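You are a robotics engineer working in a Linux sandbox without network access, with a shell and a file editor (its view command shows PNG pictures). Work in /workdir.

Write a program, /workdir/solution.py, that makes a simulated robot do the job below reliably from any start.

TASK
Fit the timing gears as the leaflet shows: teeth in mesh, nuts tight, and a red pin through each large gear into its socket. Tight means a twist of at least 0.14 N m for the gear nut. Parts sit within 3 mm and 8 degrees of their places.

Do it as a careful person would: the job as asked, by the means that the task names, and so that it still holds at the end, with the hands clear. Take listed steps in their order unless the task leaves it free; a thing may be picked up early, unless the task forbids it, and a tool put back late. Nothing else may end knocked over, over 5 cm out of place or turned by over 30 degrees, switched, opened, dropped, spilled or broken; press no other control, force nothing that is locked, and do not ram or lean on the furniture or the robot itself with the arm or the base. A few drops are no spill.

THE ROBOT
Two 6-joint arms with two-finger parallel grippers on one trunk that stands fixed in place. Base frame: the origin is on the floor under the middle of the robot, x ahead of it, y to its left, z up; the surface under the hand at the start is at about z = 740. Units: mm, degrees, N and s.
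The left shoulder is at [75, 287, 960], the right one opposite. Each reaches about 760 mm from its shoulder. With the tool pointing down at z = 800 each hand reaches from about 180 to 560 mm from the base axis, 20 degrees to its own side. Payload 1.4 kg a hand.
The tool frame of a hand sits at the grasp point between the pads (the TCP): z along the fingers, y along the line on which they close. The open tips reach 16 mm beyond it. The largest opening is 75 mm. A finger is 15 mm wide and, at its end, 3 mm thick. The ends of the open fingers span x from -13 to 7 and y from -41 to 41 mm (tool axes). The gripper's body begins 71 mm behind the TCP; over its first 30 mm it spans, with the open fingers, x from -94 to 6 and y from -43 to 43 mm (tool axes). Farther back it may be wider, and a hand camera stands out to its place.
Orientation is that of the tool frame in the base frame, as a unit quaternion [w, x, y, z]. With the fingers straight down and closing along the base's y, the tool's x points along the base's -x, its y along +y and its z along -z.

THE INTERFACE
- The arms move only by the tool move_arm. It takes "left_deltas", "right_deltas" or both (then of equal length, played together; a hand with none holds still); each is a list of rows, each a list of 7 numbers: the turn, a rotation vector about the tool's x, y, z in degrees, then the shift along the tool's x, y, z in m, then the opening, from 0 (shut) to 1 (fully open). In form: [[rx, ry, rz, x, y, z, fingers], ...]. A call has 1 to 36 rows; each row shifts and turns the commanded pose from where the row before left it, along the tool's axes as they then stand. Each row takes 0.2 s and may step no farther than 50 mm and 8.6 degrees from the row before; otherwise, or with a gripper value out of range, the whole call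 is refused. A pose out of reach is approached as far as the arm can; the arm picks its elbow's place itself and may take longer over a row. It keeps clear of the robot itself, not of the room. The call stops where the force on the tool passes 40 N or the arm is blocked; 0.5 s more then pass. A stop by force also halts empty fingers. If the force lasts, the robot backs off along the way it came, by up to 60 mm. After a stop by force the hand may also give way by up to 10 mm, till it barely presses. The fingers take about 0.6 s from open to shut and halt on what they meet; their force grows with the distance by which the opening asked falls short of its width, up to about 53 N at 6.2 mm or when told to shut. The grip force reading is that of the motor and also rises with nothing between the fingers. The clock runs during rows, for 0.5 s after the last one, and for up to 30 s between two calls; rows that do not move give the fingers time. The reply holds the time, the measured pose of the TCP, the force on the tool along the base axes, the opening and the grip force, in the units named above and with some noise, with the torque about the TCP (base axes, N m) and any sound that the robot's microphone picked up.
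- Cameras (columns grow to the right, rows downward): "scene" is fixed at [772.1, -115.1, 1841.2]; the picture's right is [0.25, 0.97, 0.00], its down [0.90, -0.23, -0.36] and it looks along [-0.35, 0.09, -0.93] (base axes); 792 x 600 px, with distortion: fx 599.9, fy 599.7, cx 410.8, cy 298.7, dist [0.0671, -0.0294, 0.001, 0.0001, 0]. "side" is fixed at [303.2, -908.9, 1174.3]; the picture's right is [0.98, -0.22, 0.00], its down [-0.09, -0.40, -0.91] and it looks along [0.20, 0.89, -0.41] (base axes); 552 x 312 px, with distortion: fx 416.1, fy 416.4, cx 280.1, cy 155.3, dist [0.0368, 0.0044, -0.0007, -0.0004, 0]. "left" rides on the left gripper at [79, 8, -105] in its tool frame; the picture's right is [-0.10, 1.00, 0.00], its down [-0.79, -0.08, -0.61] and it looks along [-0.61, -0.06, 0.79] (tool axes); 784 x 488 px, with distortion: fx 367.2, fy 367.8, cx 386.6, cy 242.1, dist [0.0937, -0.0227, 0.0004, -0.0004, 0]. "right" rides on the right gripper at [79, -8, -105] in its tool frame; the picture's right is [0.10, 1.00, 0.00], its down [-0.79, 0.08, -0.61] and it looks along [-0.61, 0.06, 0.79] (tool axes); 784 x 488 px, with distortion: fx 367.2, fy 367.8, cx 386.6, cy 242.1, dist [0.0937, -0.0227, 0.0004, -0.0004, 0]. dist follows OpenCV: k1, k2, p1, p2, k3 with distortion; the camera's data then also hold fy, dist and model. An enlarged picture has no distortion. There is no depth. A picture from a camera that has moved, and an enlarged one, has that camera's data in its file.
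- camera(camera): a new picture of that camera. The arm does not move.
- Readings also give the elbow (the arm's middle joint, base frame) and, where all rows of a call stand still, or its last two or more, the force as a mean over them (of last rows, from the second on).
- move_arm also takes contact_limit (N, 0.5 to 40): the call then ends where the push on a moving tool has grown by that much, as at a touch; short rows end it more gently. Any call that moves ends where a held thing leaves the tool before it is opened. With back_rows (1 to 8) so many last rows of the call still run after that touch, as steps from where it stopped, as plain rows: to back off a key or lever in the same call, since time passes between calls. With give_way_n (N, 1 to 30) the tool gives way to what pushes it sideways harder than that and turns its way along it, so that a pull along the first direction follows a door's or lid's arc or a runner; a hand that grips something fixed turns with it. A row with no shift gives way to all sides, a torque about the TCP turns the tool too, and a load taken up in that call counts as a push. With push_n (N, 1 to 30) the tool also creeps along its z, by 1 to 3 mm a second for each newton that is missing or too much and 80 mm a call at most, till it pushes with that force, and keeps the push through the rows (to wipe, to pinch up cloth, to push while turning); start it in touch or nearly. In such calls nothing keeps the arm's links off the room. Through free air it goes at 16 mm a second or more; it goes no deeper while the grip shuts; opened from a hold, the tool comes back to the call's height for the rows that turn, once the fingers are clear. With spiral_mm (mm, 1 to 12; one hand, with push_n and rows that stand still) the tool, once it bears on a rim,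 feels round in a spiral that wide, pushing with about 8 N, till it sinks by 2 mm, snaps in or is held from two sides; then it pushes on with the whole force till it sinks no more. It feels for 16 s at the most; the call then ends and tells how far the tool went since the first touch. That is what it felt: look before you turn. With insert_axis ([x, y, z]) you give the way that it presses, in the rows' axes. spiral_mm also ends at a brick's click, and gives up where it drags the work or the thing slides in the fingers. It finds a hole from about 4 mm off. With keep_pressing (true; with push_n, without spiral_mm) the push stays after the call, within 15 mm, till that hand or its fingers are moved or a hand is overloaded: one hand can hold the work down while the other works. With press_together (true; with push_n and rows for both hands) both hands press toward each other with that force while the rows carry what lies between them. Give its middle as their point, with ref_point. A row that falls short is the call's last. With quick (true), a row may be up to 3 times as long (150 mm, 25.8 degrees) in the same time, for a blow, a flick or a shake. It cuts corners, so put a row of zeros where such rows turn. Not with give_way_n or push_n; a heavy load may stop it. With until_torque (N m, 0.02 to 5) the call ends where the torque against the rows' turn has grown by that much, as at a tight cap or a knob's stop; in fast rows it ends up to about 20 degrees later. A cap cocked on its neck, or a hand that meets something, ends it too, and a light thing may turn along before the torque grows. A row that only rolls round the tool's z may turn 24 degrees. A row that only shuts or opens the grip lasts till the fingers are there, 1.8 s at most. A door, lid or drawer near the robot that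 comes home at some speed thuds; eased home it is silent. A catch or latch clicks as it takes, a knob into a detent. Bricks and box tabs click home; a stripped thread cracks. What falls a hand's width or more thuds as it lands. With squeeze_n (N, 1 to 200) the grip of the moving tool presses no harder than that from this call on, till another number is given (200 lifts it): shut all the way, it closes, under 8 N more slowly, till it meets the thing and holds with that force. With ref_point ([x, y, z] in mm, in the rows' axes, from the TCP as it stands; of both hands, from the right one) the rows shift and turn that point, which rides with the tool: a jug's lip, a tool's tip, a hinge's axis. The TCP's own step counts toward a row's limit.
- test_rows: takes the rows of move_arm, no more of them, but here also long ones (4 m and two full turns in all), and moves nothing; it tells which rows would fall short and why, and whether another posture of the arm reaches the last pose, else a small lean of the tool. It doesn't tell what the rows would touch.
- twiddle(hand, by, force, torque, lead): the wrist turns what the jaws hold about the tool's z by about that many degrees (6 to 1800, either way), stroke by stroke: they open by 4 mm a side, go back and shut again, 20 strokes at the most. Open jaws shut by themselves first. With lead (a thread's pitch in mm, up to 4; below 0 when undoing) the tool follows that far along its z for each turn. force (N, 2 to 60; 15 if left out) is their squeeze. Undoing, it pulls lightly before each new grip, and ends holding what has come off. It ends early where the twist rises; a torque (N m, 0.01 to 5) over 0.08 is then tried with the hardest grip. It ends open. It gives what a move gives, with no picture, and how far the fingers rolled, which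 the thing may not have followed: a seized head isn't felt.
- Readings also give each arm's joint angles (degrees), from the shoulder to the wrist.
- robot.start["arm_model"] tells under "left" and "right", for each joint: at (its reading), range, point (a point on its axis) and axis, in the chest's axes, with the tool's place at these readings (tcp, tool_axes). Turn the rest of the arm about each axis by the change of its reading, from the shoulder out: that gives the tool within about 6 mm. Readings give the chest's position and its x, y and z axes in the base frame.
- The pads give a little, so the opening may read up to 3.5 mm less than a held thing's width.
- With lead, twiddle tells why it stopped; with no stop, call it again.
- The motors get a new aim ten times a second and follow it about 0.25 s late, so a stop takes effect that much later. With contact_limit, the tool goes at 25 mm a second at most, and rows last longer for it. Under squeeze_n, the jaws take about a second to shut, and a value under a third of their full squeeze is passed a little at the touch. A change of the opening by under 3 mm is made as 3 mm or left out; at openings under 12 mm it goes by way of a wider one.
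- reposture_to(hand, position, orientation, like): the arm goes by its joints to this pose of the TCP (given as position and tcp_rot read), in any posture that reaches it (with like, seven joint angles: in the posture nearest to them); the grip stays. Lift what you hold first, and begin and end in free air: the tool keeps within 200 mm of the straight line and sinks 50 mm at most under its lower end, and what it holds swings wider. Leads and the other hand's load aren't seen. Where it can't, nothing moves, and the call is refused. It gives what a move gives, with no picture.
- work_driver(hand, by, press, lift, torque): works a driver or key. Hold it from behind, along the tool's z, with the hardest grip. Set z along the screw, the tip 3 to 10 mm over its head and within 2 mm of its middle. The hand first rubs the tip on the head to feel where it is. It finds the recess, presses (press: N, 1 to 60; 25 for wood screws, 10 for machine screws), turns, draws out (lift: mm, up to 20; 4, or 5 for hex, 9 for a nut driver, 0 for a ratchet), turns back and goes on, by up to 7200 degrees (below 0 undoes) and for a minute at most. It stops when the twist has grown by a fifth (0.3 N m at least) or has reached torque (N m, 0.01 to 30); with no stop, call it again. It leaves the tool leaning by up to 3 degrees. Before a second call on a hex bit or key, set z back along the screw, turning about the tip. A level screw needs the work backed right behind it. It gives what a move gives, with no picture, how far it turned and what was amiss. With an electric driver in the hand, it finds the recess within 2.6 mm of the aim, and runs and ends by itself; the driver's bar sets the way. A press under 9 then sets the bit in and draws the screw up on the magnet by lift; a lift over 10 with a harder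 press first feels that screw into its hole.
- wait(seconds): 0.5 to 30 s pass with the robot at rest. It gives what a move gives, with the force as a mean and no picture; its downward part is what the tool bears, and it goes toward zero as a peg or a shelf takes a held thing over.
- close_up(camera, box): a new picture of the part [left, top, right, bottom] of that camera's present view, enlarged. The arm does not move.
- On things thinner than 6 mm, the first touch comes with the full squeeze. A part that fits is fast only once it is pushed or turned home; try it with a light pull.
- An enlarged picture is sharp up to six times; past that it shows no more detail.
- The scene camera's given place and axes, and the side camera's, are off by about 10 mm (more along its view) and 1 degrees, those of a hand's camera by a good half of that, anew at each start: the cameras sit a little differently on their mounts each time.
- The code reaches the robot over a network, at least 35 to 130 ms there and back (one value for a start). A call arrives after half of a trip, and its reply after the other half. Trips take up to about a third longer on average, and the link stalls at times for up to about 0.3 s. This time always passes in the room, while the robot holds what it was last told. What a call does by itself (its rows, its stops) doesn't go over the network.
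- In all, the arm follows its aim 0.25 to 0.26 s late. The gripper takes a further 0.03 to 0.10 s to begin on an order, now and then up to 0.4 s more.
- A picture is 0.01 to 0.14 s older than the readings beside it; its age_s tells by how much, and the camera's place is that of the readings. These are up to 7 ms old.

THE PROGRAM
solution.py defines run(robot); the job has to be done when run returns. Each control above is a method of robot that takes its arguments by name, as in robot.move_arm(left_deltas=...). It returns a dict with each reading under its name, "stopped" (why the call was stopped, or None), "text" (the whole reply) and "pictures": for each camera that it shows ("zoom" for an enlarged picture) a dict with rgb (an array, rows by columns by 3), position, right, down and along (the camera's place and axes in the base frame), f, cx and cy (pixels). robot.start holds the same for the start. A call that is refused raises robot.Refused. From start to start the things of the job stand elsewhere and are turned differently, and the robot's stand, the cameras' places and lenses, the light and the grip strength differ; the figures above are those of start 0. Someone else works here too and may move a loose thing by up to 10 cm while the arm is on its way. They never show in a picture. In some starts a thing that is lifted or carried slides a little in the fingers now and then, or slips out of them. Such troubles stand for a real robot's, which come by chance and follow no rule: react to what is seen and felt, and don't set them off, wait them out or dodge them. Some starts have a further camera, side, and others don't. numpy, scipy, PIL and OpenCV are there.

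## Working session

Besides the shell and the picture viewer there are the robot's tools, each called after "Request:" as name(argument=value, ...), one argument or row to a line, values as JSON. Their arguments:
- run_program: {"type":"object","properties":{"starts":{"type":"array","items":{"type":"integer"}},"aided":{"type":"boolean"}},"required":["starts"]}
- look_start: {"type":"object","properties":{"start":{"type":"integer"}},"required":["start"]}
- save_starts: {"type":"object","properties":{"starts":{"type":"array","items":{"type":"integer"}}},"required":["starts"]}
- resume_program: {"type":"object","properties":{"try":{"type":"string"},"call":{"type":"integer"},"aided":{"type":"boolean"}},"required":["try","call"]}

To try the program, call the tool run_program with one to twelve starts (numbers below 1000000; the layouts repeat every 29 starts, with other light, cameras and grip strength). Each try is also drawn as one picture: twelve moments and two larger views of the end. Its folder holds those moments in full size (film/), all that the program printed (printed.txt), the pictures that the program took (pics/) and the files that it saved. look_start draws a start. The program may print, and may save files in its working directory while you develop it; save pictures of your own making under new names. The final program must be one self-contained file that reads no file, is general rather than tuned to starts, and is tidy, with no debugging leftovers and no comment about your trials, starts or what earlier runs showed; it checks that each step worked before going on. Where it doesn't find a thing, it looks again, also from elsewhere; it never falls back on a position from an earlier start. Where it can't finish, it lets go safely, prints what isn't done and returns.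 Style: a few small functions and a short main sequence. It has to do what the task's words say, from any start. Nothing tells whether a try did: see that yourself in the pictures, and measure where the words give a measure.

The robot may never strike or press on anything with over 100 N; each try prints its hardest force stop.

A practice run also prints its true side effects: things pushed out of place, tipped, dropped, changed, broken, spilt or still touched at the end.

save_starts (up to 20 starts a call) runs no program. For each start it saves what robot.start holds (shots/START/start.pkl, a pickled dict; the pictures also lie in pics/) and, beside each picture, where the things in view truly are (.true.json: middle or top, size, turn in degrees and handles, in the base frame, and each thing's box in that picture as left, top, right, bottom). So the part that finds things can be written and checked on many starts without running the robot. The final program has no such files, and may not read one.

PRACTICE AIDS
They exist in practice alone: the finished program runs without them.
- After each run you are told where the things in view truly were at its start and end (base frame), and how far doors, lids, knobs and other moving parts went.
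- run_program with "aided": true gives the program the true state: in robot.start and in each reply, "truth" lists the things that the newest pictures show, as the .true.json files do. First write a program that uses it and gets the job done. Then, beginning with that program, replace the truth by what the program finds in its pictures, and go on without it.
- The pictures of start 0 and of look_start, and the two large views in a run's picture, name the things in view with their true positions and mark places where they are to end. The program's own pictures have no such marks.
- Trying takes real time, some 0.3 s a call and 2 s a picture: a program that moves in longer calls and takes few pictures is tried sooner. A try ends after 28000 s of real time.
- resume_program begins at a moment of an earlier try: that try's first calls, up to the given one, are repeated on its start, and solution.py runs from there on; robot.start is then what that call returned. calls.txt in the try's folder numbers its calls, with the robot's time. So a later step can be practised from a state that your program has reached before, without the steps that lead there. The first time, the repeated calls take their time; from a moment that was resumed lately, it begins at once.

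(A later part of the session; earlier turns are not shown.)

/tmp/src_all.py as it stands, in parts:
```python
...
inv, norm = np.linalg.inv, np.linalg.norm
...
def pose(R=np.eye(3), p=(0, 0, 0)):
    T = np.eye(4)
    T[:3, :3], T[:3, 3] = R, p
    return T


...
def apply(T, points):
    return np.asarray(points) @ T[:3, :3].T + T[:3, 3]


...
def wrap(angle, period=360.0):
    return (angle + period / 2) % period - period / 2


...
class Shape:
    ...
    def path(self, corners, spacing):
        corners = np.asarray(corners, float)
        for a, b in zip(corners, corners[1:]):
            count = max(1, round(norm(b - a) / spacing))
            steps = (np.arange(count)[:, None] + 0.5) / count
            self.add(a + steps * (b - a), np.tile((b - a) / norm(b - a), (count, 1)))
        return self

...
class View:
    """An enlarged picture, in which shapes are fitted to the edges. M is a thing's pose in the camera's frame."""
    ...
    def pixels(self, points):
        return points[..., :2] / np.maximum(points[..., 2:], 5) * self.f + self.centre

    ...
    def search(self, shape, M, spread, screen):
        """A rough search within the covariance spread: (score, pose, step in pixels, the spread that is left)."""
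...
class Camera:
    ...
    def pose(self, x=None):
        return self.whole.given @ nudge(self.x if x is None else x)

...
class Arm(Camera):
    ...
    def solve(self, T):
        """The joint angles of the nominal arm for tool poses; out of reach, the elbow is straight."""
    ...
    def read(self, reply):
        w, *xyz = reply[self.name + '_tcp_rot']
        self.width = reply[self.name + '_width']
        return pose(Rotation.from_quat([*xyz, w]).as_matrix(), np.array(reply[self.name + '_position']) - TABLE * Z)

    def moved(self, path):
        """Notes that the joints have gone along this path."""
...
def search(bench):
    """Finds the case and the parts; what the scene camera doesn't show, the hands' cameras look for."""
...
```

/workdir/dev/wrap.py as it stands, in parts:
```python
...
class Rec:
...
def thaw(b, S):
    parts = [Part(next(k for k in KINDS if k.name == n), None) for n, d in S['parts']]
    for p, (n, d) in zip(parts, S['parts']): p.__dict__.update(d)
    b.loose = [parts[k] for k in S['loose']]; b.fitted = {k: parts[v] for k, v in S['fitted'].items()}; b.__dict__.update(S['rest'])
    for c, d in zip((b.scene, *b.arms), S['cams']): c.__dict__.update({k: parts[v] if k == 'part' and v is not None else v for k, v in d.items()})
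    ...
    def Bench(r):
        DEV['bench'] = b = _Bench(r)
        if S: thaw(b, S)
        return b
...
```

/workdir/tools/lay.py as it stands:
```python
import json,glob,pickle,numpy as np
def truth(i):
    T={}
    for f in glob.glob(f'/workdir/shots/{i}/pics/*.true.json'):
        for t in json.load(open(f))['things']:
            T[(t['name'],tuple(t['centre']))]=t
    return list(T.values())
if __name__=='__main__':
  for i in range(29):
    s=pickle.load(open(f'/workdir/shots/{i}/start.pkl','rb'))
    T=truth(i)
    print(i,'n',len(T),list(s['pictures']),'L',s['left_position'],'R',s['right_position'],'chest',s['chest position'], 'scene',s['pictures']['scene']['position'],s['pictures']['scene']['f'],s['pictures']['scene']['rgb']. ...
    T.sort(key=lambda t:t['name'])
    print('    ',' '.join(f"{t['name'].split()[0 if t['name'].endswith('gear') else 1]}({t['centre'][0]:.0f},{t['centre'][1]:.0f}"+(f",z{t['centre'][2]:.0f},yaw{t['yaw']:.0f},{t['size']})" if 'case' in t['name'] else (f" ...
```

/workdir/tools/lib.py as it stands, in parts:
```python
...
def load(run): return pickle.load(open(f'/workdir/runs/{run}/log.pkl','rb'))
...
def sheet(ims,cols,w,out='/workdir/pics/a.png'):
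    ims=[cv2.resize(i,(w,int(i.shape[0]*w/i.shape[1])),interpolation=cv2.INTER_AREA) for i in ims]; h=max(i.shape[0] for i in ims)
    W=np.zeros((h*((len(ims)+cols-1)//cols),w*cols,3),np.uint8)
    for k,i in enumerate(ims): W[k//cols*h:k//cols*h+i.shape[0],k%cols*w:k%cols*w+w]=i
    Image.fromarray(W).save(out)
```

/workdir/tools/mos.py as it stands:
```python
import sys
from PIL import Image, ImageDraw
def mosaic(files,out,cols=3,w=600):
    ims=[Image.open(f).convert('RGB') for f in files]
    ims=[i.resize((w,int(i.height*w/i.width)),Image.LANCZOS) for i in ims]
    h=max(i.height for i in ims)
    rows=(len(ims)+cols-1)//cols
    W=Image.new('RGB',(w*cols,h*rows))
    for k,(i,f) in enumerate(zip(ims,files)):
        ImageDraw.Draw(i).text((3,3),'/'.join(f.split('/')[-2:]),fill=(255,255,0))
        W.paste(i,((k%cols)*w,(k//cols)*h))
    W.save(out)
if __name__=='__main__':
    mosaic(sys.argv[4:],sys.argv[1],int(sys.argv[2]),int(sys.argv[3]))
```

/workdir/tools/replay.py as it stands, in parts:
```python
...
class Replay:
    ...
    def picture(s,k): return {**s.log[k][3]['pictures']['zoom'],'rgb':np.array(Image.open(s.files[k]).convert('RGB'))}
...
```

```bash
cd /workdir; R=runs/023_start; grep -A3 "plan_move" ${R}26/log.txt | grep -v "inspect\|held\|--\|grasp" | tail -19 | cut -c1-210; cat dev/body.py; grep -v "inspect scene" ${R}4/log.txt | sed -n '/===== 2/,$p' | grep "plan_move\|FAILED\|TROUBLE\|poor\|!!" | head -40 | cut -c1-190
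```

```text
[218 t221]   !! right hand out of reach, approached as far as the arm can: row 11 (row 11: the arm would meet the robot's body; short by 8.0 mm and 3.0 degrees)
[219 t222]   !! right hand out of reach, approached as far as the arm can: row 2 (row 2: the arm would meet the robot's body; short by 18.0 mm and 6.0 degrees)
[220 t222]   !! right hand out of reach, approached as far as the arm can: row 1 (row 1: the arm would meet the robot's body; short by 18.0 mm and 6.0 degrees)
[241 t225]   plan_move right pick (231.7 -257.8 30.4 y5.9 t168.0) goal (413.9 -25.4 17.6 y-73.4 t0.0) tool (415.2 -27.8 48.1 y-63.4 t168.0) direct True
[242 t232]   !! right hand out of reach, approached as far as the arm can: row 11 (row 11: the arm would meet the robot's body; short by 11.0 mm and 4.0 degrees)
[243 t233]   !! right hand out of reach, approached as far as the arm can: row 2 (row 2: the arm would meet the robot's body; short by 18.0 mm and 6.0 degrees)
[244 t234]   !! right hand out of reach, approached as far as the arm can: row 2 (row 2: the arm would meet the robot's body; short by 18.0 mm and 6.0 degrees)
[265 t236]   plan_move right pick (231.7 -257.8 30.4 y5.9 t168.0) goal (413.9 -25.4 17.6 y-73.4 t0.0) tool (415.2 -27.8 48.1 y-63.4 t168.0) direct True
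[266 t243]   !! right hand out of reach, approached as far as the arm can: row 11 (row 11: the arm would meet the robot's body; short by 17.0 mm and 6.0 degrees)
[267 t244]   !! right hand out of reach, approached as far as the arm can: row 1 (row 1: the arm would meet the robot's body; short by 18.0 mm and 6.0 degrees)
[268 t245]   !! right hand out of reach, approached as far as the arm can: row 1 (row 1: the arm would meet the robot's body; short by 19.0 mm and 6.0 degrees)
[289 t248]   plan_move right pick (231.2 -256.5 30.4 y35.9 t168.1) goal (413.9 -25.4 17.6 y-73.4 t0.0) tool (416.2 -26.8 48.1 y-33.4 t168.0) direct True
[290 t255]   !! right hand out of reach, approached as far as the arm can: row 11 (row 11: the arm would meet the robot's body; short by 6.0 mm and 2.0 degrees)
[291 t256]   !! right hand out of reach, approached as far as the arm can: row 1 (row 1: the arm would meet the robot's body; short by 19.0 mm and 6.0 degrees)
[292 t256]   !! right hand out of reach, approached as far as the arm can: row 1 (row 1: the arm would meet the robot's body; short by 19.0 mm and 6.0 degrees)
[313 t259]   plan_move right pick (231.2 -256.6 30.4 y35.9 t168.1) goal (413.9 -25.4 17.6 y-73.4 t0.0) tool (416.2 -26.8 48.1 y-33.4 t168.0) direct True
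[314 t266]   !! right hand out of reach, approached as far as the arm can: row 12 (row 12: the arm would meet the robot's body; short by 17.0 mm and 5.0 degrees)
[315 t267]   !! right hand out of reach, approached as far as the arm can: row 2 (row 2: the arm would meet the robot's body; short by 18.0 mm and 6.0 degrees)
[316 t268]   !! right hand out of reach, approached as far as the arm can: row 1 (row 1: the arm would meet the robot's body; short by 3.0 mm and 1.0 degrees)

import pickle,time
def run(robot):
    b=Bench(robot); L,R=b.arms
    park(R); park(L); swing(L,np.array([0,10,95,60,90,0.]))
    rng=np.random.default_rng(0); out=[]; t0=time.time()
    while len(out)<1500 and time.time()-t0<1500:
        r,be,z,p,dy=rng.uniform(130,330),rng.uniform(-85,75),rng.choice([5,20,50,100,150,220]),rng.uniform(-40,45),rng.choice([0,rng.uniform(-110,110)])
        T=shift([*(L.root+polar(r,be))[:2],z])@grasp_pose(0,be+dy,p); q=L.solve(T)
        if (np.minimum(q-LIMITS[0],LIMITS[1]-q)<2).any(): continue
        s=twist(inv(L.order)@T); rep=robot.test_rows(left_deltas=[[*map(float,s[3:]),*map(float,s[:3]/1000),0.6]])
        out.append((r,be,z,p,dy,q,T,rep['text']))
        if len(out)<4: print(rep['text'])
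    pickle.dump(out,open('body.pkl','wb')); print(len(out),time.time()-t0)
[83 t85]   plan_move left pick (415.0 265.5 29.9 y4.5 t150.0) goal (601.8 65.5 17.6 y65.1 t0.0) tool (595.8 68.3 47.5 y-24.9 t150.0) direct True
[86 t98]   plan_move left pick (416.6 268.8 29.9 y4.5 t150.0) goal (601.8 65.5 17.6 y65.1 t0.0) tool (595.8 68.3 47.5 y-24.9 t150.0) direct True
[120 t126]  poor fit 0.07 (601.8 65.5 18.3 y65.1 t0.0)
[120 t126]  TROUBLE in inspect the large gear is not where it should be
[120 t126]  FAILED the large gear is not where it should be
[142 t133]   plan_move right pick (652.3 -248.0 29.5 y-15.7 t145.1) goal (429.2 87.3 0.0 y-45.0 t0.0) tool (428.6 79.6 29.5 y85.0 t145.0) direct False
[144 t144]   plan_move right pick (654.3 -253.1 29.5 y-16.0 t145.1) goal (429.2 87.3 0.0 y-45.0 t0.0) tool (428.6 79.6 29.5 y85.0 t145.0) direct False
[163 t167]   plan_move left pick (425.8 87.7 30.3 y-65.0 t164.0) goal (525.8 280.5 0.0 y45.0 t0.0) tool (522.5 279.0 30.3 y25.0 t164.0) direct False
[166 t181]   plan_move left pick (427.5 83.2 30.2 y-66.9 t164.0) goal (477.5 328.8 0.0 y45.0 t0.0) tool (474.2 327.3 30.3 y25.0 t164.0) direct False
[181 t201]   plan_move left pick (464.9 328.8 30.1 y-5.0 t172.0) goal (429.2 377.1 0.0 y90.0 t0.0) tool (427.8 375.9 30.1 y40.0 t172.0) direct False
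[183 t203]   plan_move left pick (465.1 328.0 29.9 y-7.3 t172.0) goal (429.2 377.1 0.0 y90.0 t0.0) tool (427.8 375.9 30.1 y40.0 t172.0) direct False
[198 t221]   plan_move left pick (421.0 375.8 30.3 y10.0 t164.0) goal (477.5 328.8 0.0 y90.0 t0.0) tool (474.0 328.2 30.3 y10.0 t164.0) direct False
[200 t223]   plan_move left pick (422.1 374.5 30.3 y9.1 t164.0) goal (477.5 328.8 0.0 y90.0 t0.0) tool (474.0 328.2 30.3 y10.0 t164.0) direct False
[215 t239]   TROUBLE in bring the large gear is out of reach
[215 t239]  FAILED the large gear is out of reach
[237 t245]   plan_move left pick (466.6 325.5 30.0 y7.2 t172.0) goal (429.2 87.3 0.0 y45.0 t0.0) tool (427.7 88.4 30.1 y-35.0 t172.0) direct False
[239 t254]   plan_move left pick (468.5 327.8 29.9 y6.8 t172.0) goal (429.2 87.3 0.0 y45.0 t0.0) tool (427.7 88.4 30.1 y-35.0 t172.0) direct False
[254 t272]   plan_move left pick (425.0 91.6 30.1 y-35.0 t172.0) goal (429.2 87.3 0.0 y45.0 t0.0) tool (427.7 88.4 30.1 y-35.0 t172.0) direct False
[256 t274]   plan_move left pick (424.7 91.9 30.1 y-35.9 t172.0) goal (429.2 87.3 0.0 y45.0 t0.0) tool (427.7 88.4 30.1 y-35.0 t172.0) direct False
[271 t290]   plan_move left pick (423.6 90.9 30.1 y-35.0 t172.0) goal (429.2 87.3 0.0 y45.0 t0.0) tool (427.7 88.4 30.1 y-35.0 t172.0) direct False
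[273 t292]   plan_move left pick (423.0 90.1 30.1 y-36.1 t172.0) goal (429.2 87.3 0.0 y45.0 t0.0) tool (427.7 88.4 30.1 y-35.0 t172.0) direct False
[288 t308]   plan_move left pick (423.9 90.2 30.1 y-35.0 t172.0) goal (429.2 87.3 0.0 y45.0 t0.0) tool (427.7 88.4 30.1 y-35.0 t172.0) direct False
[290 t309]   plan_move left pick (424.0 90.4 30.1 y-36.0 t172.0) goal (429.2 87.3 0.0 y45.0 t0.0) tool (427.7 88.4 30.1 y-35.0 t172.0) direct False
[297 t318]   !! stopped in row 6 (left hand): the held thing left the tool; the commanded pose is now the measured one
[297 t318]   TROUBLE in check_grip the large gear is not in the grip
[297 t318]  FAILED the large gear is not in the grip
[301 t326]    poor fit 0.06 (429.1 85.9 80.9 y43.9 t1.4)
[301 t326]    TROUBLE in inspect the large gear is not where it should be
[322 t326]   plan_move left pick (422.7 89.3 30.0 y-59.5 t172.0) goal (477.5 328.8 0.0 y90.0 t0.0) tool (475.7 329.1 30.1 y-10.0 t172.0) direct False
[324 t337]   plan_move left pick (423.1 88.0 30.0 y-59.6 t172.0) goal (477.5 328.8 0.0 y90.0 t0.0) tool (475.7 329.1 30.1 y-10.0 t172.0) direct False
[339 t356]   plan_move left pick (471.5 329.3 30.1 y-10.0 t172.0) goal (477.5 328.8 0.0 y90.0 t0.0) tool (475.7 329.1 30.1 y-10.0 t172.0) direct False
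[341 t357]   plan_move left pick (472.3 330.0 30.0 y-9.0 t172.0) goal (477.5 328.8 0.0 y90.0 t0.0) tool (475.7 329.1 30.1 y-10.0 t172.0) direct False
[356 t373]   plan_move left pick (474.6 328.9 30.1 y-10.0 t172.0) goal (477.5 328.8 0.0 y90.0 t0.0) tool (475.7 329.1 30.1 y-10.0 t172.0) direct False
[358 t374]   plan_move left pick (475.0 329.0 30.0 y-9.3 t172.0) goal (477.5 328.8 0.0 y90.0 t0.0) tool (475.7 329.1 30.1 y-10.0 t172.0) direct False
[373 t390]   plan_move left pick (474.0 329.3 30.1 y-10.0 t172.0) goal (477.5 328.8 0.0 y90.0 t0.0) tool (475.7 329.1 30.1 y-10.0 t172.0) direct False
[375 t392]   plan_move left pick (474.1 329.5 30.0 y-9.3 t172.0) goal (477.5 328.8 0.0 y90.0 t0.0) tool (475.7 329.1 30.1 y-10.0 t172.0) direct False
[391 t410]   TROUBLE in bring the large gear is out of reach
[391 t410]  FAILED the large gear is out of reach
[413 t415]   plan_move left pick (471.9 325.5 30.0 y10.7 t172.0) goal (429.2 87.3 0.0 y45.0 t0.0) tool (427.7 88.4 30.1 y-35.0 t172.0) direct False
[415 t424]   plan_move left pick (473.4 327.9 29.9 y10.5 t172.0) goal (429.2 87.3 0.0 y45.0 t0.0) tool (427.7 88.4 30.1 y-35.0 t172.0) direct False
```

```bash
cd /workdir; R=runs/023_start; for s in 1 2 3 4 5 6 8 18 20 23 26; do echo "-- $s: picks $(grep -c grasp_part ${R}$s/log.txt) left-tool $(grep -c 'left the tool' ${R}$s/log.txt)"; grep "held .*moved" ${R}$s/log.txt | python3 -c "
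import sys,re
for l in sys.stdin:
    v=[float(x) for x in re.search(r'moved \[(.*)\]',l).group(1).split()]; s=float(re.search(r'held (\S+)',l).group(1))
    if s>0.6 and (max(map(abs,v[:3]))>2.5 or max(map(abs,v[3:]))>4): print('   ',l.split(']')[0],s,v)
" | head -8; done; for s in 2 6 23; do echo == $s;  grep -v "inspect scene" ${R}$s/log.txt | grep -B9 -m1 "FAILED the [a-z ]* has shifted" | cut -c1-190; done
```

```text
-- 1: picks 18 left-tool 1
-- 2: picks 8 left-tool 0
    [193 t230 0.86 [0.18, -0.03, -0.37, -0.36, 4.39, -1.0]
    [225 t273 0.74 [3.36, 0.04, 2.03, -1.26, -0.21, -1.22]
-- 3: picks 16 left-tool 0
    [196 t234 0.89 [0.93, -0.01, -1.25, 2.56, 5.65, 4.08]
    [415 t467 0.69 [2.23, -0.12, -3.0, 0.15, 1.95, -0.37]
-- 4: picks 22 left-tool 1
-- 5: picks 3 left-tool 0
-- 6: picks 10 left-tool 1
    [132 t147 0.87 [1.02, -0.01, -0.07, 0.67, -0.94, 4.18]
-- 8: picks 15 left-tool 1
    [545 t694 0.7 [3.23, 0.11, 2.27, 0.09, 2.5, 0.1]
    [545 t694 0.9 [-8.57, 0.59, -0.81, -0.47, -1.58, 1.25]
    [547 t700 0.76 [2.51, 0.01, 1.82, 0.14, 1.09, -0.21]
    [557 t706 0.77 [5.96, -0.35, 6.61, 0.99, 3.07, -0.83]
    [561 t715 0.68 [1.18, 0.17, -2.53, -0.12, -0.23, 0.24]
    [561 t715 0.72 [1.64, 0.14, -3.26, -0.23, -0.19, 0.28]
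    [564 t716 0.71 [-1.28, 0.29, 2.72, -0.41, 0.22, -0.13]
    [681 t947 0.67 [2.66, -0.22, -3.66, 0.01, 2.17, -0.34]
-- 18: picks 18 left-tool 3
-- 20: picks 9 left-tool 1
-- 23: picks 3 left-tool 0
    [191 t187 0.88 [0.31, -0.08, -0.37, -0.15, 5.51, -1.84]
    [194 t190 0.85 [0.4, -0.02, -0.74, -1.71, 6.76, -2.09]
    [197 t196 0.82 [0.03, 0.03, -0.15, -1.25, 4.1, -0.17]
    [201 t202 0.79 [0.27, -0.02, -0.6, -0.52, 6.66, 0.16]
    [210 t214 0.74 [5.28, 0.07, 3.19, -0.0, 2.96, 0.01]
-- 26: picks 3 left-tool 0
== 2
[323 t377]   inspect right washer@(522.4 -493.0 12.0 y0.0 t0.6) 0.80
[325 t380]   grasp_part width 27.2 off [-0.2  -0.27  1.69 -0.11 -0.1   0.17]
[326 t382]   !! stopped in row 5 (right hand): the force on the tool passed its limit at 43 N (the readings are from after the stop); the commanded pose is now the measured one
[327 t382]   held 0.83 moved [ 0.43  0.1  -0.28  0.11 -0.73 -0.05]
[328 t384]   !! stopped in row 5 (right hand): the force on the tool passed its limit at 45 N (the readings are from after the stop); the commanded pose is now the measured one
[329 t385]   !! stopped in row 5 (right hand): the force on the tool passed its limit at 44 N (the readings are from after the stop); the commanded pose is now the measured one
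[331 t390]   held 0.10 moved [-1.34  0.04 -0.89 -0.14 -0.58  0.06]
[331 t390]   held 0.16 moved [-5.05 -0.09  2.39  0.39 -0.66 -0.17]
[331 t390]   TROUBLE in see_held the washer has shifted in the grip
[331 t390]  FAILED the washer has shifted in the grip
== 6
[368 t392]   inspect right washer@(427.3 -228.0 9.2 y0.0 t0.8) 0.64
[370 t395]   grasp_part width 27.3 off [-0.11 -3.43  0.13  0.82  0.23 -0.24]
[371 t397]   !! stopped in row 5 (right hand): the force on the tool passed its limit at 50 N (the readings are from after the stop); the commanded pose is now the measured one
[372 t397]   held 0.70 moved [-0.84 -0.04 -0.42 -0.95 -0.28  0.13]
[373 t398]   !! stopped in row 5 (right hand): the force on the tool passed its limit at 54 N (the readings are from after the stop); the commanded pose is now the measured one
[374 t400]   !! stopped in row 5 (right hand): the force on the tool passed its limit at 50 N (the readings are from after the stop); the commanded pose is now the measured one
[376 t404]   held 0.34 moved [-0.09  0.02  0.82 -1.21 -0.15  0.17]
[376 t404]   held 0.44 moved [ 0.05  0.11  0.53 -3.52 -0.86  0.49]
[376 t404]   TROUBLE in see_held the washer has shifted in the grip
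[376 t404]  FAILED the washer has shifted in the grip
== 23
[200 t202]   press 5.0 n1 at (3.2 -3.7 30.4 y-25.8 t0.6) F [-6.9, 5.7, 10.6]
[201 t202]   held 0.79 moved [ 0.27 -0.02 -0.6  -0.52  6.66  0.16]
[202 t202]   case left 0.67 innov [-0.97  1.75 -0.56]
[202 t202]   height_seen off [ 1.07 -0.86] z 30.2 tilt [ 4.62 -4.17] yaw -0.0
[203 t206]   press 16.0 n4 at (12.1 -11.6 32.5 y-26.4 t5.5) F [-9.9, 6.9, 16.8]
[204 t209]   press 5.0 n1 at (12.0 -10.2 32.3 y-25.6 t3.3) F [-3.8, 2.7, 4.0]
[205 t209]   held 0.30 moved [ 5.57  0.09  3.51  0.42  6.06 -0.14]
[205 t209]   held 0.34 moved [ 9.56  0.21  9.18 -0.56  8.02 -0.41]
[205 t209]   TROUBLE in see_held the idler gear has shifted in the grip
[205 t209]  FAILED the idler gear has shifted in the grip
```

```bash
cd /workdir; R=runs/023_start; python3 tools/mos.py pics/a.png 3 560 ${R}2/ov/0323_1.jpg ${R}2/ov/0327_1.jpg ${R}2/ov/0331_1.jpg ${R}6/ov/0368_1.jpg ${R}6/ov/0372_1.jpg ${R}6/ov/0376_1.jpg; grep -v "inspect scene" ${R}6/log.txt | sed -n '/===== 9/,$p' | head -8 | cut -c1-190;  grep -v "inspect scene" ${R}2/log.txt | sed -n '/===== 6/,$p' | head -7 | cut -c1-190; python3 - <<'E'
import sys; sys.path.insert(0,'/workdir/tools')
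from lib import *
for run,rg in ('023_start2',range(323,330)),('023_start6',range(368,375)):
    st,L=load(run)
    for k in rg:
        name,_,kw,r,_=L[k]
        if name=='move_arm': print(k+1,len(kw['right_deltas']),r['right_position'],r['right_wrist_force'],r['right_width'],r['right_joint angles'])
E
```

```text
[362 t386]  ===== 9 fit_washer crank real 613 cpu 30
[362 t386]  > bring  washer 
[362 t386]   plan_move right pick (427.1 -224.8 26.6 y20.0 t172.6) goal (388.0 41.4 47.1 y30.3 t0.0) tool (386.9 40.0 61.7 y50.3 t172.0) direct True
[364 t389]   inspect right washer@(427.0 -228.4 9.9 y0.0 t0.5) 0.72
[364 t389]   plan_move right pick (425.3 -228.9 24.5 y20.0 t172.2) goal (388.0 41.4 47.1 y30.3 t0.0) tool (386.9 40.0 61.7 y50.3 t172.0) direct True
[366 t391]   inspect right washer@(427.4 -228.8 9.9 y0.0 t0.6) 0.62
[368 t392]   inspect right washer@(427.3 -228.0 9.2 y0.0 t0.8) 0.64
[370 t395]   grasp_part width 27.3 off [-0.11 -3.43  0.13  0.82  0.23 -0.24]
[316 t361]  ===== 6 fit_washer cam real 550 cpu 27
[316 t361]  > bring  washer 
[316 t361]   plan_move right pick (517.3 -485.1 27.3 y-20.0 t155.9) goal (561.7 -33.0 47.1 y50.2 t0.0) tool (557.1 -35.7 61.8 y30.2 t156.0) direct True
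[319 t374]   inspect right washer@(521.8 -492.2 12.1 y0.0 t0.6) 0.71
[319 t374]   plan_move right pick (516.8 -490.2 26.8 y-20.0 t155.9) goal (561.7 -33.0 47.1 y50.2 t0.0) tool (557.1 -35.7 61.8 y30.2 t156.0) direct True
[321 t376]   inspect right washer@(521.7 -492.7 12.3 y0.0 t0.6) 0.69
[323 t377]   inspect right washer@(522.4 -493.0 12.0 y0.0 t0.6) 0.80
324 2 [512.3, -483.9, 763.0] [0.3, 0.2, 0.4] 42.2 [-22.6, 49.8, 0.0, 84.6, 23.7, 87.5, -4.3]
325 4 [512.7, -483.3, 762.5] [-0.8, -0.4, 1.2] 27.2 [-22.5, 49.8, 0.0, 84.7, 23.3, 87.4, -4.3]
326 5 [512.3, -483.6, 764.3] [-1.6, -0.4, 2.7] 27.2 [-22.6, 49.9, 0.0, 83.9, 24.5, 87.3, -4.7]
328 5 [512.9, -482.8, 764.6] [-1.2, -0.9, 2.9] 27.2 [-22.5, 50.5, 0.0, 82.5, 26.1, 87.3, -4.8]
329 5 [513.1, -482.7, 764.8] [-2.0, 0.3, 2.8] 27.2 [-22.5, 51.0, 0.0, 81.4, 27.4, 87.2, -4.9]
330 18 [547.7, -45.5, 830.6] [-1.3, -1.0, 0.1] 25.5 [27.4, 70.0, 0.0, 28.7, 63.8, 88.3, -4.5]
369 2 [412.9, -213.3, 768.2] [1.1, 0.4, 0.7] 42.3 [14.4, 34.6, 0.0, 110.0, 24.4, 90.0, -4.7]
370 4 [413.5, -215.4, 767.4] [0.8, -0.6, -0.3] 27.3 [14.5, 34.7, 0.0, 110.0, 24.3, 91.0, -4.7]
371 5 [414.4, -216.7, 768.1] [-0.9, -0.5, 0.5] 27.3 [14.4, 34.6, 0.0, 109.9, 24.4, 91.2, -4.7]
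373 5 [414.6, -217.6, 768.2] [0.2, -0.9, 1.3] 27.3 [14.2, 34.7, 0.0, 109.8, 24.5, 91.1, -4.8]
374 5 [414.4, -217.6, 768.2] [0.4, -0.4, 0.6] 27.3 [14.1, 34.7, 0.0, 109.7, 24.7, 90.9, -4.8]
375 13 [369.8, 60.6, 845.1] [1.7, 1.8, 0.3] 26.1 [49.7, 50.1, 0.0, 62.8, 55.9, 91.1, 0.5]
```

View /workdir/pics/a.png

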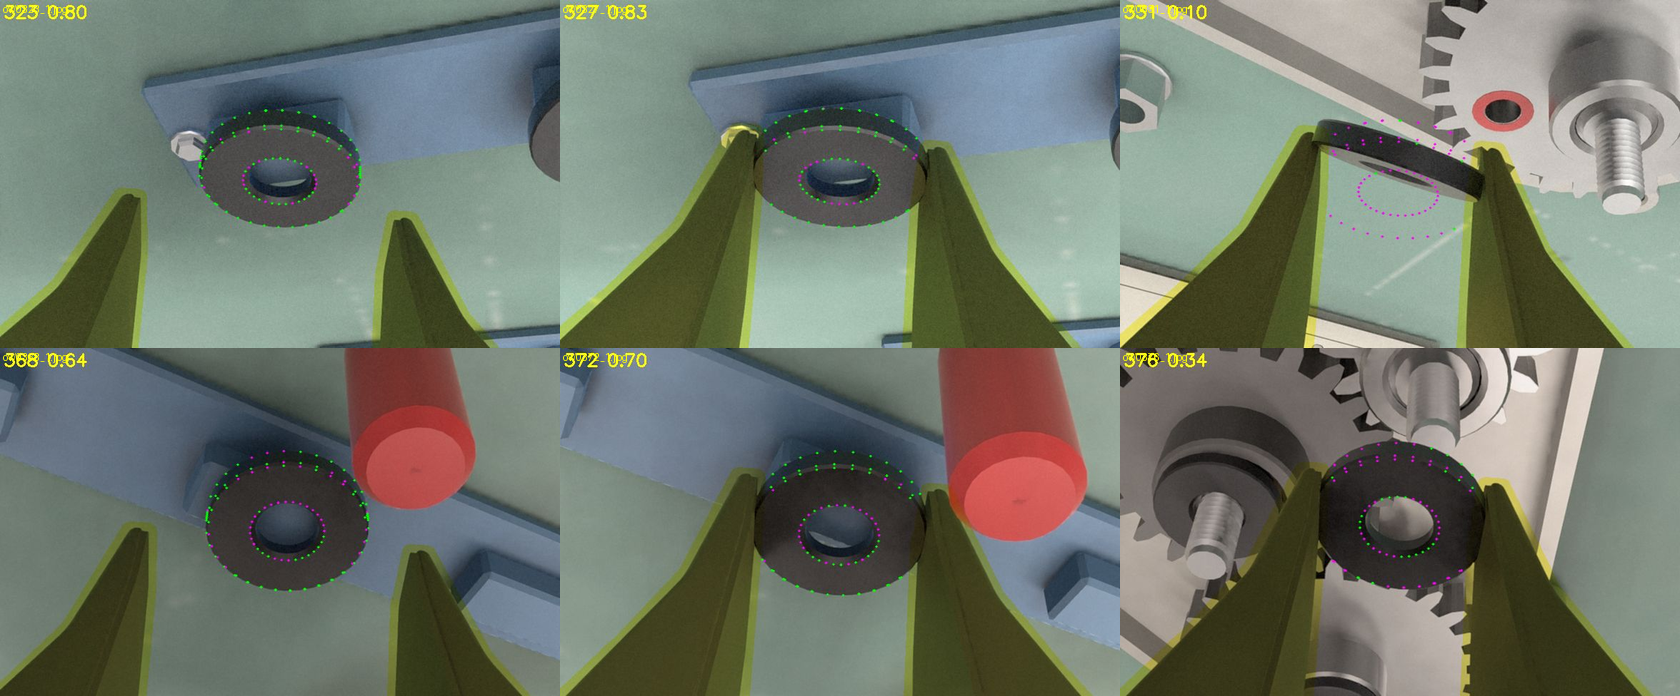

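```bash
cd /workdir; cat > /tmp/r1.py <<'E'
import sys; sys.path.insert(0,'/workdir/tools')
from lib import *
from replay import Replay
exec(open('/workdir/dev/wrap.py').read().split('def freeze')[1].join(['def freeze','']).split('_attempt = attempt')[0])
ims=[]
for run,st,ns,c in ('023_start6',9,(364,366),(427,-250)),('023_start2',6,(319,),(522,-480)),('023_start20',8,(),0):
    R=Replay(run); b=Bench(R); thaw(b,pickle.load(open(f'/workdir/runs/{run}/state_{st:02d}.pkl','rb'))); a=b.arms[1]
    for n in ns:
        v=View(R.picture(n-1)); a.moved([a.solve(v.given@inv(a.mount))]); k=7
        y,x=np.meshgrid(np.arange(-50,50,1/k),np.arange(-35,35,1/k))
        uv=v.pixels(apply(inv(a.pose()),np.dstack([x+c[0],y+c[1],x*0+12]))).astype(np.float32)
        im=cv2.remap(((v.rgb/255.)**0.7*255).astype(np.uint8),uv,None,cv2.INTER_CUBIC); im[::10*k,::4]=255; im[::4,::10*k]=255; ims.append(im)
sheet(ims,3,600)
E
python3 /tmp/r1.py; grep -h "plan_move" runs/023_start{1,3,8,18,20,6}/log.txt | grep " 2[0-9]\.[0-9] y.* 47.1" | awk 'NR%2==0{print $4,$9,$10}' | tr '\n' ';'
```

```text
right y0.0 t145.2);right y10.0 t156.2);right y-0.0 t156.1);right y-10.0 t164.0);right y-10.0 t163.9);right y-30.0 t171.6);right y-10.0 t171.9);right y-0.0 t171.8);right y0.0 t163.8);right y-30.0 t163.9);right y-20.0 t164.0);right y-10.0 t172.1);right y-10.0 t136.3);right y50.0 t150.4);right y10.0 t156.4);right y-61.4 t172.4);right y-10.0 t163.9);right y-20.0 t171.8);right y-30.0 t171.8);right y-66.4 t179.9);right y0.0 t156.3);right y10.0 t164.4);right y40.0 t172.2);right y20.0 t172.2);
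```

View /workdir/pics/a.png

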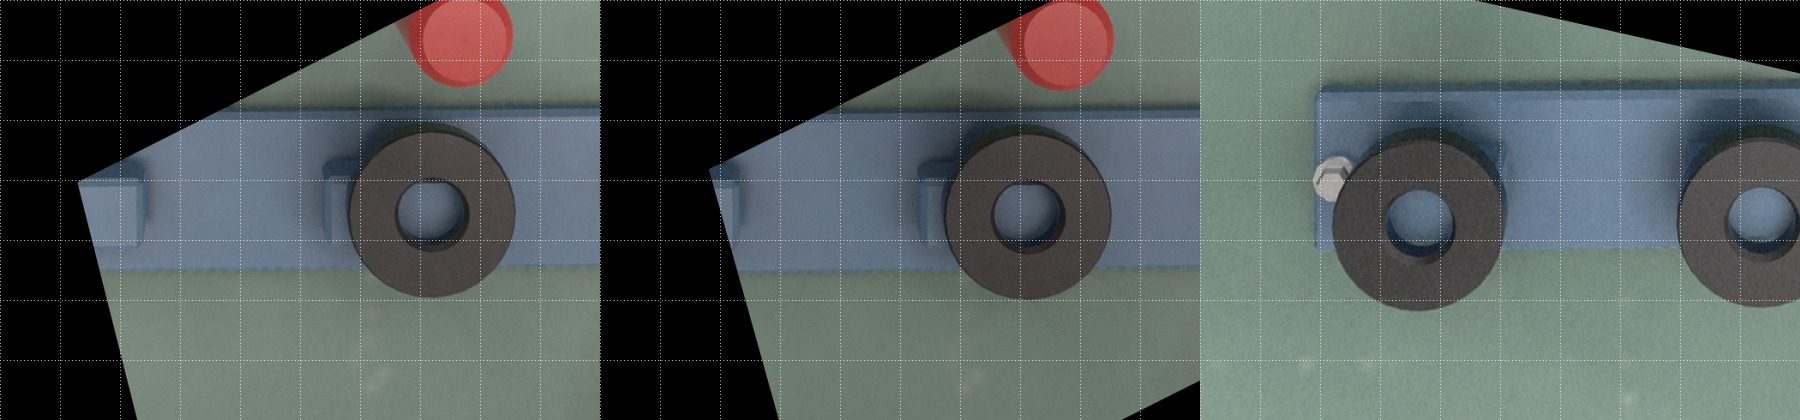

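```bash
cd /workdir; R=runs/023_start; grep -v "inspect scene" ${R}23/log.txt | sed -n '/===== 3/,$p' | sed -n '/FAILED/,$p' | grep -v "case left\|held" | sed -n '5,34p' | cut -c1-170;  grep -v "inspect scene" ${R}20/log.txt | sed -n '/===== 9/,$p' | head -8 | cut -c1-190; grep -h "height_seen\|press\|=====" ${R}{1,3,8,18,6,2}/log.txt | sed -n '/===== 3/,/===== 4/p' | grep -A12 "press 4.5" | grep press | awk '{printf "%s@%s ", $4,$9} END{print ""}'; python3 tools/mos.py pics/a.png 3 560 ${R}23/ov/0{187,191,194,201,205,210}_1.jpg
```

```text
[139 t152]    poor fit 0.02 (713.1 399.4 -0.1 y12.2 t0.1)
[139 t152]    TROUBLE in inspect the idler gear is not where it should be
[159 t152]   survey missing [] clutter 293 places 121 shades [np.float64(0.54), np.float64(1.27)]
[159 t152]  > bring  idler gear 
[159 t152]   plan_move left pick (647.0 386.1 29.5 y2.1 t145.0) goal (530.7 -48.9 17.6 y-26.3 t0.0) tool (524.4 -44.3 47.1 y-36.3 t145.0) direct True
[161 t161]   inspect left idler gear@(656.4 391.7 -0.1 y12.0 t0.0) 0.88
[161 t161]   plan_move left pick (648.6 391.4 29.4 y2.0 t145.0) goal (530.7 -48.9 17.6 y-26.3 t0.0) tool (524.4 -44.3 47.1 y-36.3 t145.0) direct True
[163 t162]   inspect left idler gear@(655.7 390.9 -0.2 y12.1 t0.1) 0.90
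[165 t164]   inspect left idler gear@(655.7 390.5 -0.3 y12.0 t0.2) 0.94
[167 t167]   grasp_part width 33.0 off [ 0.96  0.56 -0.17  0.03  0.36  0.04]
[173 t174]  > enter  left (530.7 -48.9 17.6 y-26.3 t0.0) 62.00 1.50
[176 t175]   height_seen off [1.8 3.2] z 71.6 tilt [ 0.46 -0.6 ] yaw 0.0
[181 t180]   press 0.0 n1 at (-1.0 0.8 51.2 y-25.7 t1.5) F [0.1, -0.2, -2.6]
[181 t180]  > enter  left (530.7 -48.9 17.6 y-26.3 t0.0) 42.10 1.00
[184 t181]   height_seen off [ 1.49 -0.11] z 47.9 tilt [ 0.55 -0.64] yaw 0.0
[187 t184]   press 0.0 n1 at (-0.2 -0.1 38.4 y-25.6 t1.1) F [-1.1, 1.0, -2.0]
[189 t184]   height_seen off [ 0.6 -0.5] z 38.2 tilt [ 0.78 -0.52] yaw -0.0
[189 t184]  > drive_home  left (530.7 -48.9 17.6 y-26.3 t0.0)
[190 t187]   press 4.5 n1 at (2.2 -1.3 30.7 y-25.5 t0.4) F [-2.8, 2.1, 8.1]
[192 t187]   height_seen off [ 0.91 -0.61] z 32.2 tilt [ 5.12 -2.59] yaw 1.7
[193 t190]   press 5.0 n4 at (2.3 -2.9 32.4 y-25.8 t0.2) F [-3.3, 3.0, 8.9]
[195 t190]   height_seen off [ 0.62 -0.45] z 32.1 tilt [ 5.33 -3.88] yaw 2.4
[196 t196]   press 6.0 n4 at (1.9 -2.5 31.9 y-26.1 t0.8) F [-7.7, 6.9, 12.2]
[198 t196]   height_seen off [ 1.23 -0.61] z 31.0 tilt [ 2.94 -2.47] yaw 0.5
[199 t200]   press 10.0 n4 at (3.9 -4.1 31.6 y-26.2 t1.5) F [-7.9, 6.9, 15.1]
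[200 t202]   press 5.0 n1 at (3.2 -3.7 30.4 y-25.8 t0.6) F [-6.9, 5.7, 10.6]
[202 t202]   height_seen off [ 1.07 -0.86] z 30.2 tilt [ 4.62 -4.17] yaw -0.0
[203 t206]   press 16.0 n4 at (12.1 -11.6 32.5 y-26.4 t5.5) F [-9.9, 6.9, 16.8]
[204 t209]   press 5.0 n1 at (12.0 -10.2 32.3 y-25.6 t3.3) F [-3.8, 2.7, 4.0]
[205 t209]  FAILED the idler gear has shifted in the grip
[539 t535]  ===== 9 fit_washer crank real 790 cpu 53
[539 t535]  > bring  washer 
[539 t535]  Traceback (most recent call last):
  File "solution.py", line 1628, in run
    try: _run(robot); say('END'); print('end', DEV['step'], 'calls', DEV['n'], 'real %.0f' % (time.time() - DEV['t0']))
         ~~~~^^^^^^^
  File "solution.py", line 1508, in run
    attempt(bench, *steps[0])
4.5@32.1 5.0@32.6 6.0@32.1 10.0@29.0 5.0@29.4 16.0@18.5 5.0@17.1 4.5@34.8 5.0@34.9 6.0@34.0 10.0@33.1 5.0@31.5 16.0@25.1 5.0@22.9 23.0@24.1 4.5@32.6 5.0@32.4 6.0@27.2 10.0@26.9 5.0@26.7 16.0@18.3 5.0@17.9 4.5@34.1 5.0@34.8 6.0@32.8 10.0@32.8 5.0@32.7 16.0@22.0 5.0@22.0 23.0@15.8 4.5@33.8 5.0@34.0 6.0@33.1 10.0@32.6 5.0@32.6 16.0@23.8 5.0@24.5 23.0@16.7 4.5@34.6 5.0@33.9 6.0@32.4 10.0@29.8 5.0@29.8 16.0@18.7 5.0@18.2 Traceback (most recent call last):
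  File "/workdir/tools/mos.py", line 14, in <module>
    mosaic(sys.argv[4:],sys.argv[1],int(sys.argv[2]),int(sys.argv[3]))
    ~~~~~~^^^^^^^^^^^^^^^^^^^^^^^^^^^^^^^^^^^^^^^^^^^^^^^^^^^^^^^^^^^^
  File "/workdir/tools/mos.py", line 4, in mosaic
    ims=[Image.open(f).convert('RGB') for f in files]
         ~~~~~~~~~~^^^
    fp = builtins.open(filename, "rb")
FileNotFoundError: [Errno 2] No such file or directory: 'runs/023_start23/ov/0187_1.jpg'
```

View /workdir/pics/a.png

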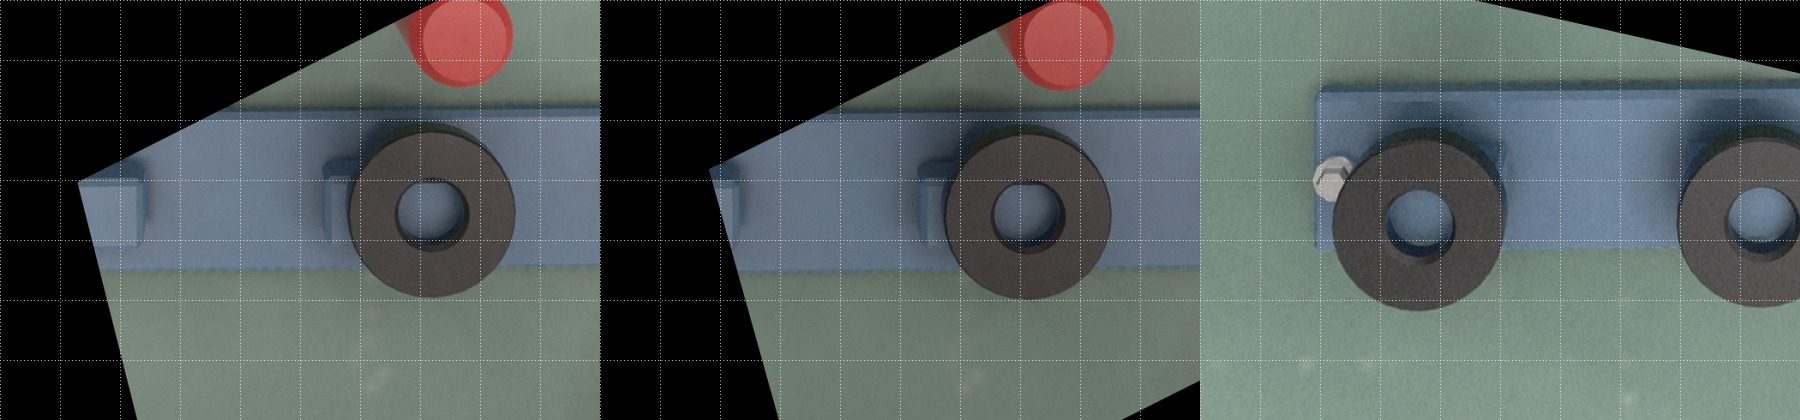

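```bash
cd /workdir; R=runs/023_start; python3 tools/mos.py pics/a.png 3 560 ${R}23/ov/0{188,191,194,201,205,210}_1.jpg; grep -v "inspect scene" ${R}1/log.txt | sed -n '/===== 3/,/===== 4/p' | grep "press\|height_seen" | cut -c1-150;  for s in 1 3 8 18 6 2; do grep "press\|=====" ${R}$s/log.txt | sed -n '/===== 1 /,/===== 6/p' | awk '/=====/{printf "\n  %s: ", $6} /press/{if($4>0)printf "%s@%s ", $4,$9}'; done | grep -v "idler\|cam: $"
```

```text
[149 t173]   height_seen off [-2.62  2.53] z 62.5 tilt [ 1.15 -0.55] yaw -0.1
[154 t178]   press 0.0 n1 at (-0.1 -0.3 56.8 y-43.4 t0.9) F [1.0, -0.2, -2.8]
[157 t179]   height_seen off [-0.85  1.09] z 43.6 tilt [ 0.71 -0.46] yaw 0.0
[160 t183]   press 0.0 n1 at (0.9 -0.9 40.2 y-43.3 t0.5) F [1.1, -0.9, -3.3]
[162 t183]   height_seen off [ 1.9  -1.07] z 40.6 tilt [ 0.3  -0.17] yaw 0.0
[163 t190]   press 1.5 n27 at (0.3 0.6 39.8 y-43.2 t1.0) F [-0.1, -0.7, -3.7]
[164 t191]   press 0.0 n1 at (-0.0 -0.1 39.0 y-43.3 t0.6) F [1.9, -0.7, -1.3]
[166 t191]   height_seen off [ 0.6  -0.62] z 39.2 tilt [ 0.41 -0.36] yaw -0.1
[169 t192]   height_seen off [ 0.95 -0.53] z 47.0 tilt [ 0.62 -0.46] yaw -0.1
[171 t195]   press 0.0 n1 at (0.4 -0.5 38.2 y-43.3 t0.7) F [-2.2, 2.4, -0.6]
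[173 t195]   height_seen off [ 1.11 -0.66] z 39.0 tilt [ 0.43 -0.39] yaw -0.0
[174 t198]   press 4.5 n1 at (0.9 -0.4 32.1 y-43.3 t0.6) F [-1.2, 0.9, 9.9]
[176 t198]   height_seen off [ 1.32 -0.78] z 33.5 tilt [ 0.37 -0.34] yaw -0.0
[177 t202]   press 5.0 n4 at (0.6 -0.9 32.6 y-43.8 t0.1) F [-2.9, 1.7, 6.5]
[179 t202]   height_seen off [ 1.19 -0.87] z 33.3 tilt [0.1  0.08] yaw -0.6
[180 t207]   press 6.0 n4 at (0.5 -1.7 32.1 y-43.8 t0.2) F [-1.8, 1.7, 9.8]
[182 t207]   height_seen off [ 1.21 -0.88] z 32.9 tilt [0.07 0.08] yaw -0.5
[183 t211]   press 10.0 n4 at (1.0 -0.5 29.0 y-43.9 t0.4) F [-1.7, 1.0, 10.1]
[184 t213]   press 5.0 n1 at (0.8 -0.4 29.4 y-43.4 t0.5) F [0.0, -0.4, 6.7]
[186 t213]   height_seen off [ 1.14 -0.89] z 29.4 tilt [ 0.4  -0.36] yaw -0.4
[187 t217]   press 16.0 n4 at (1.9 -0.7 18.5 y-44.0 t0.3) F [-2.9, 1.1, 14.2]
[188 t218]   press 5.0 n1 at (0.1 -0.2 17.1 y-43.4 t0.6) F [-1.5, 0.6, 1.5]
[190 t218]   height_seen off [ 1.1 -0.7] z 17.5 tilt [ 0.19 -0.13] yaw -0.4

  real: 1.9@16.1 
  cam: 1.5@40.7 1.5@32.9 6.0@16.4 
  pump: 5.0@-0.6 6.0@14.4 
  crank: 1.5@59.0 2.6@16.9 
  real: 1.9@16.5 
  cam: 1.5@52.5 6.0@16.1 
  pump: 6.0@16.8 
  crank: 2.6@18.6 
  real: 1.9@17.1 
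  cam: 1.5@50.1 6.0@16.8 
  pump: 6.0@16.8 
  crank: 1.5@54.7 2.6@17.9 
  real: 1.9@16.9 
  cam: 6.0@16.6 
  pump: 5.0@3.2 6.0@17.4 
  crank: 2.6@17.2 
  real: 1.9@16.7 
  cam: 6.0@16.9 
  pump: 6.0@17.5 
  crank: 2.6@17.9 
  real: 1.9@17.2 
  cam: 6.0@18.1 
  pump: 5.0@2.4 6.0@16.9 
  crank: 2.6@18.2 
```

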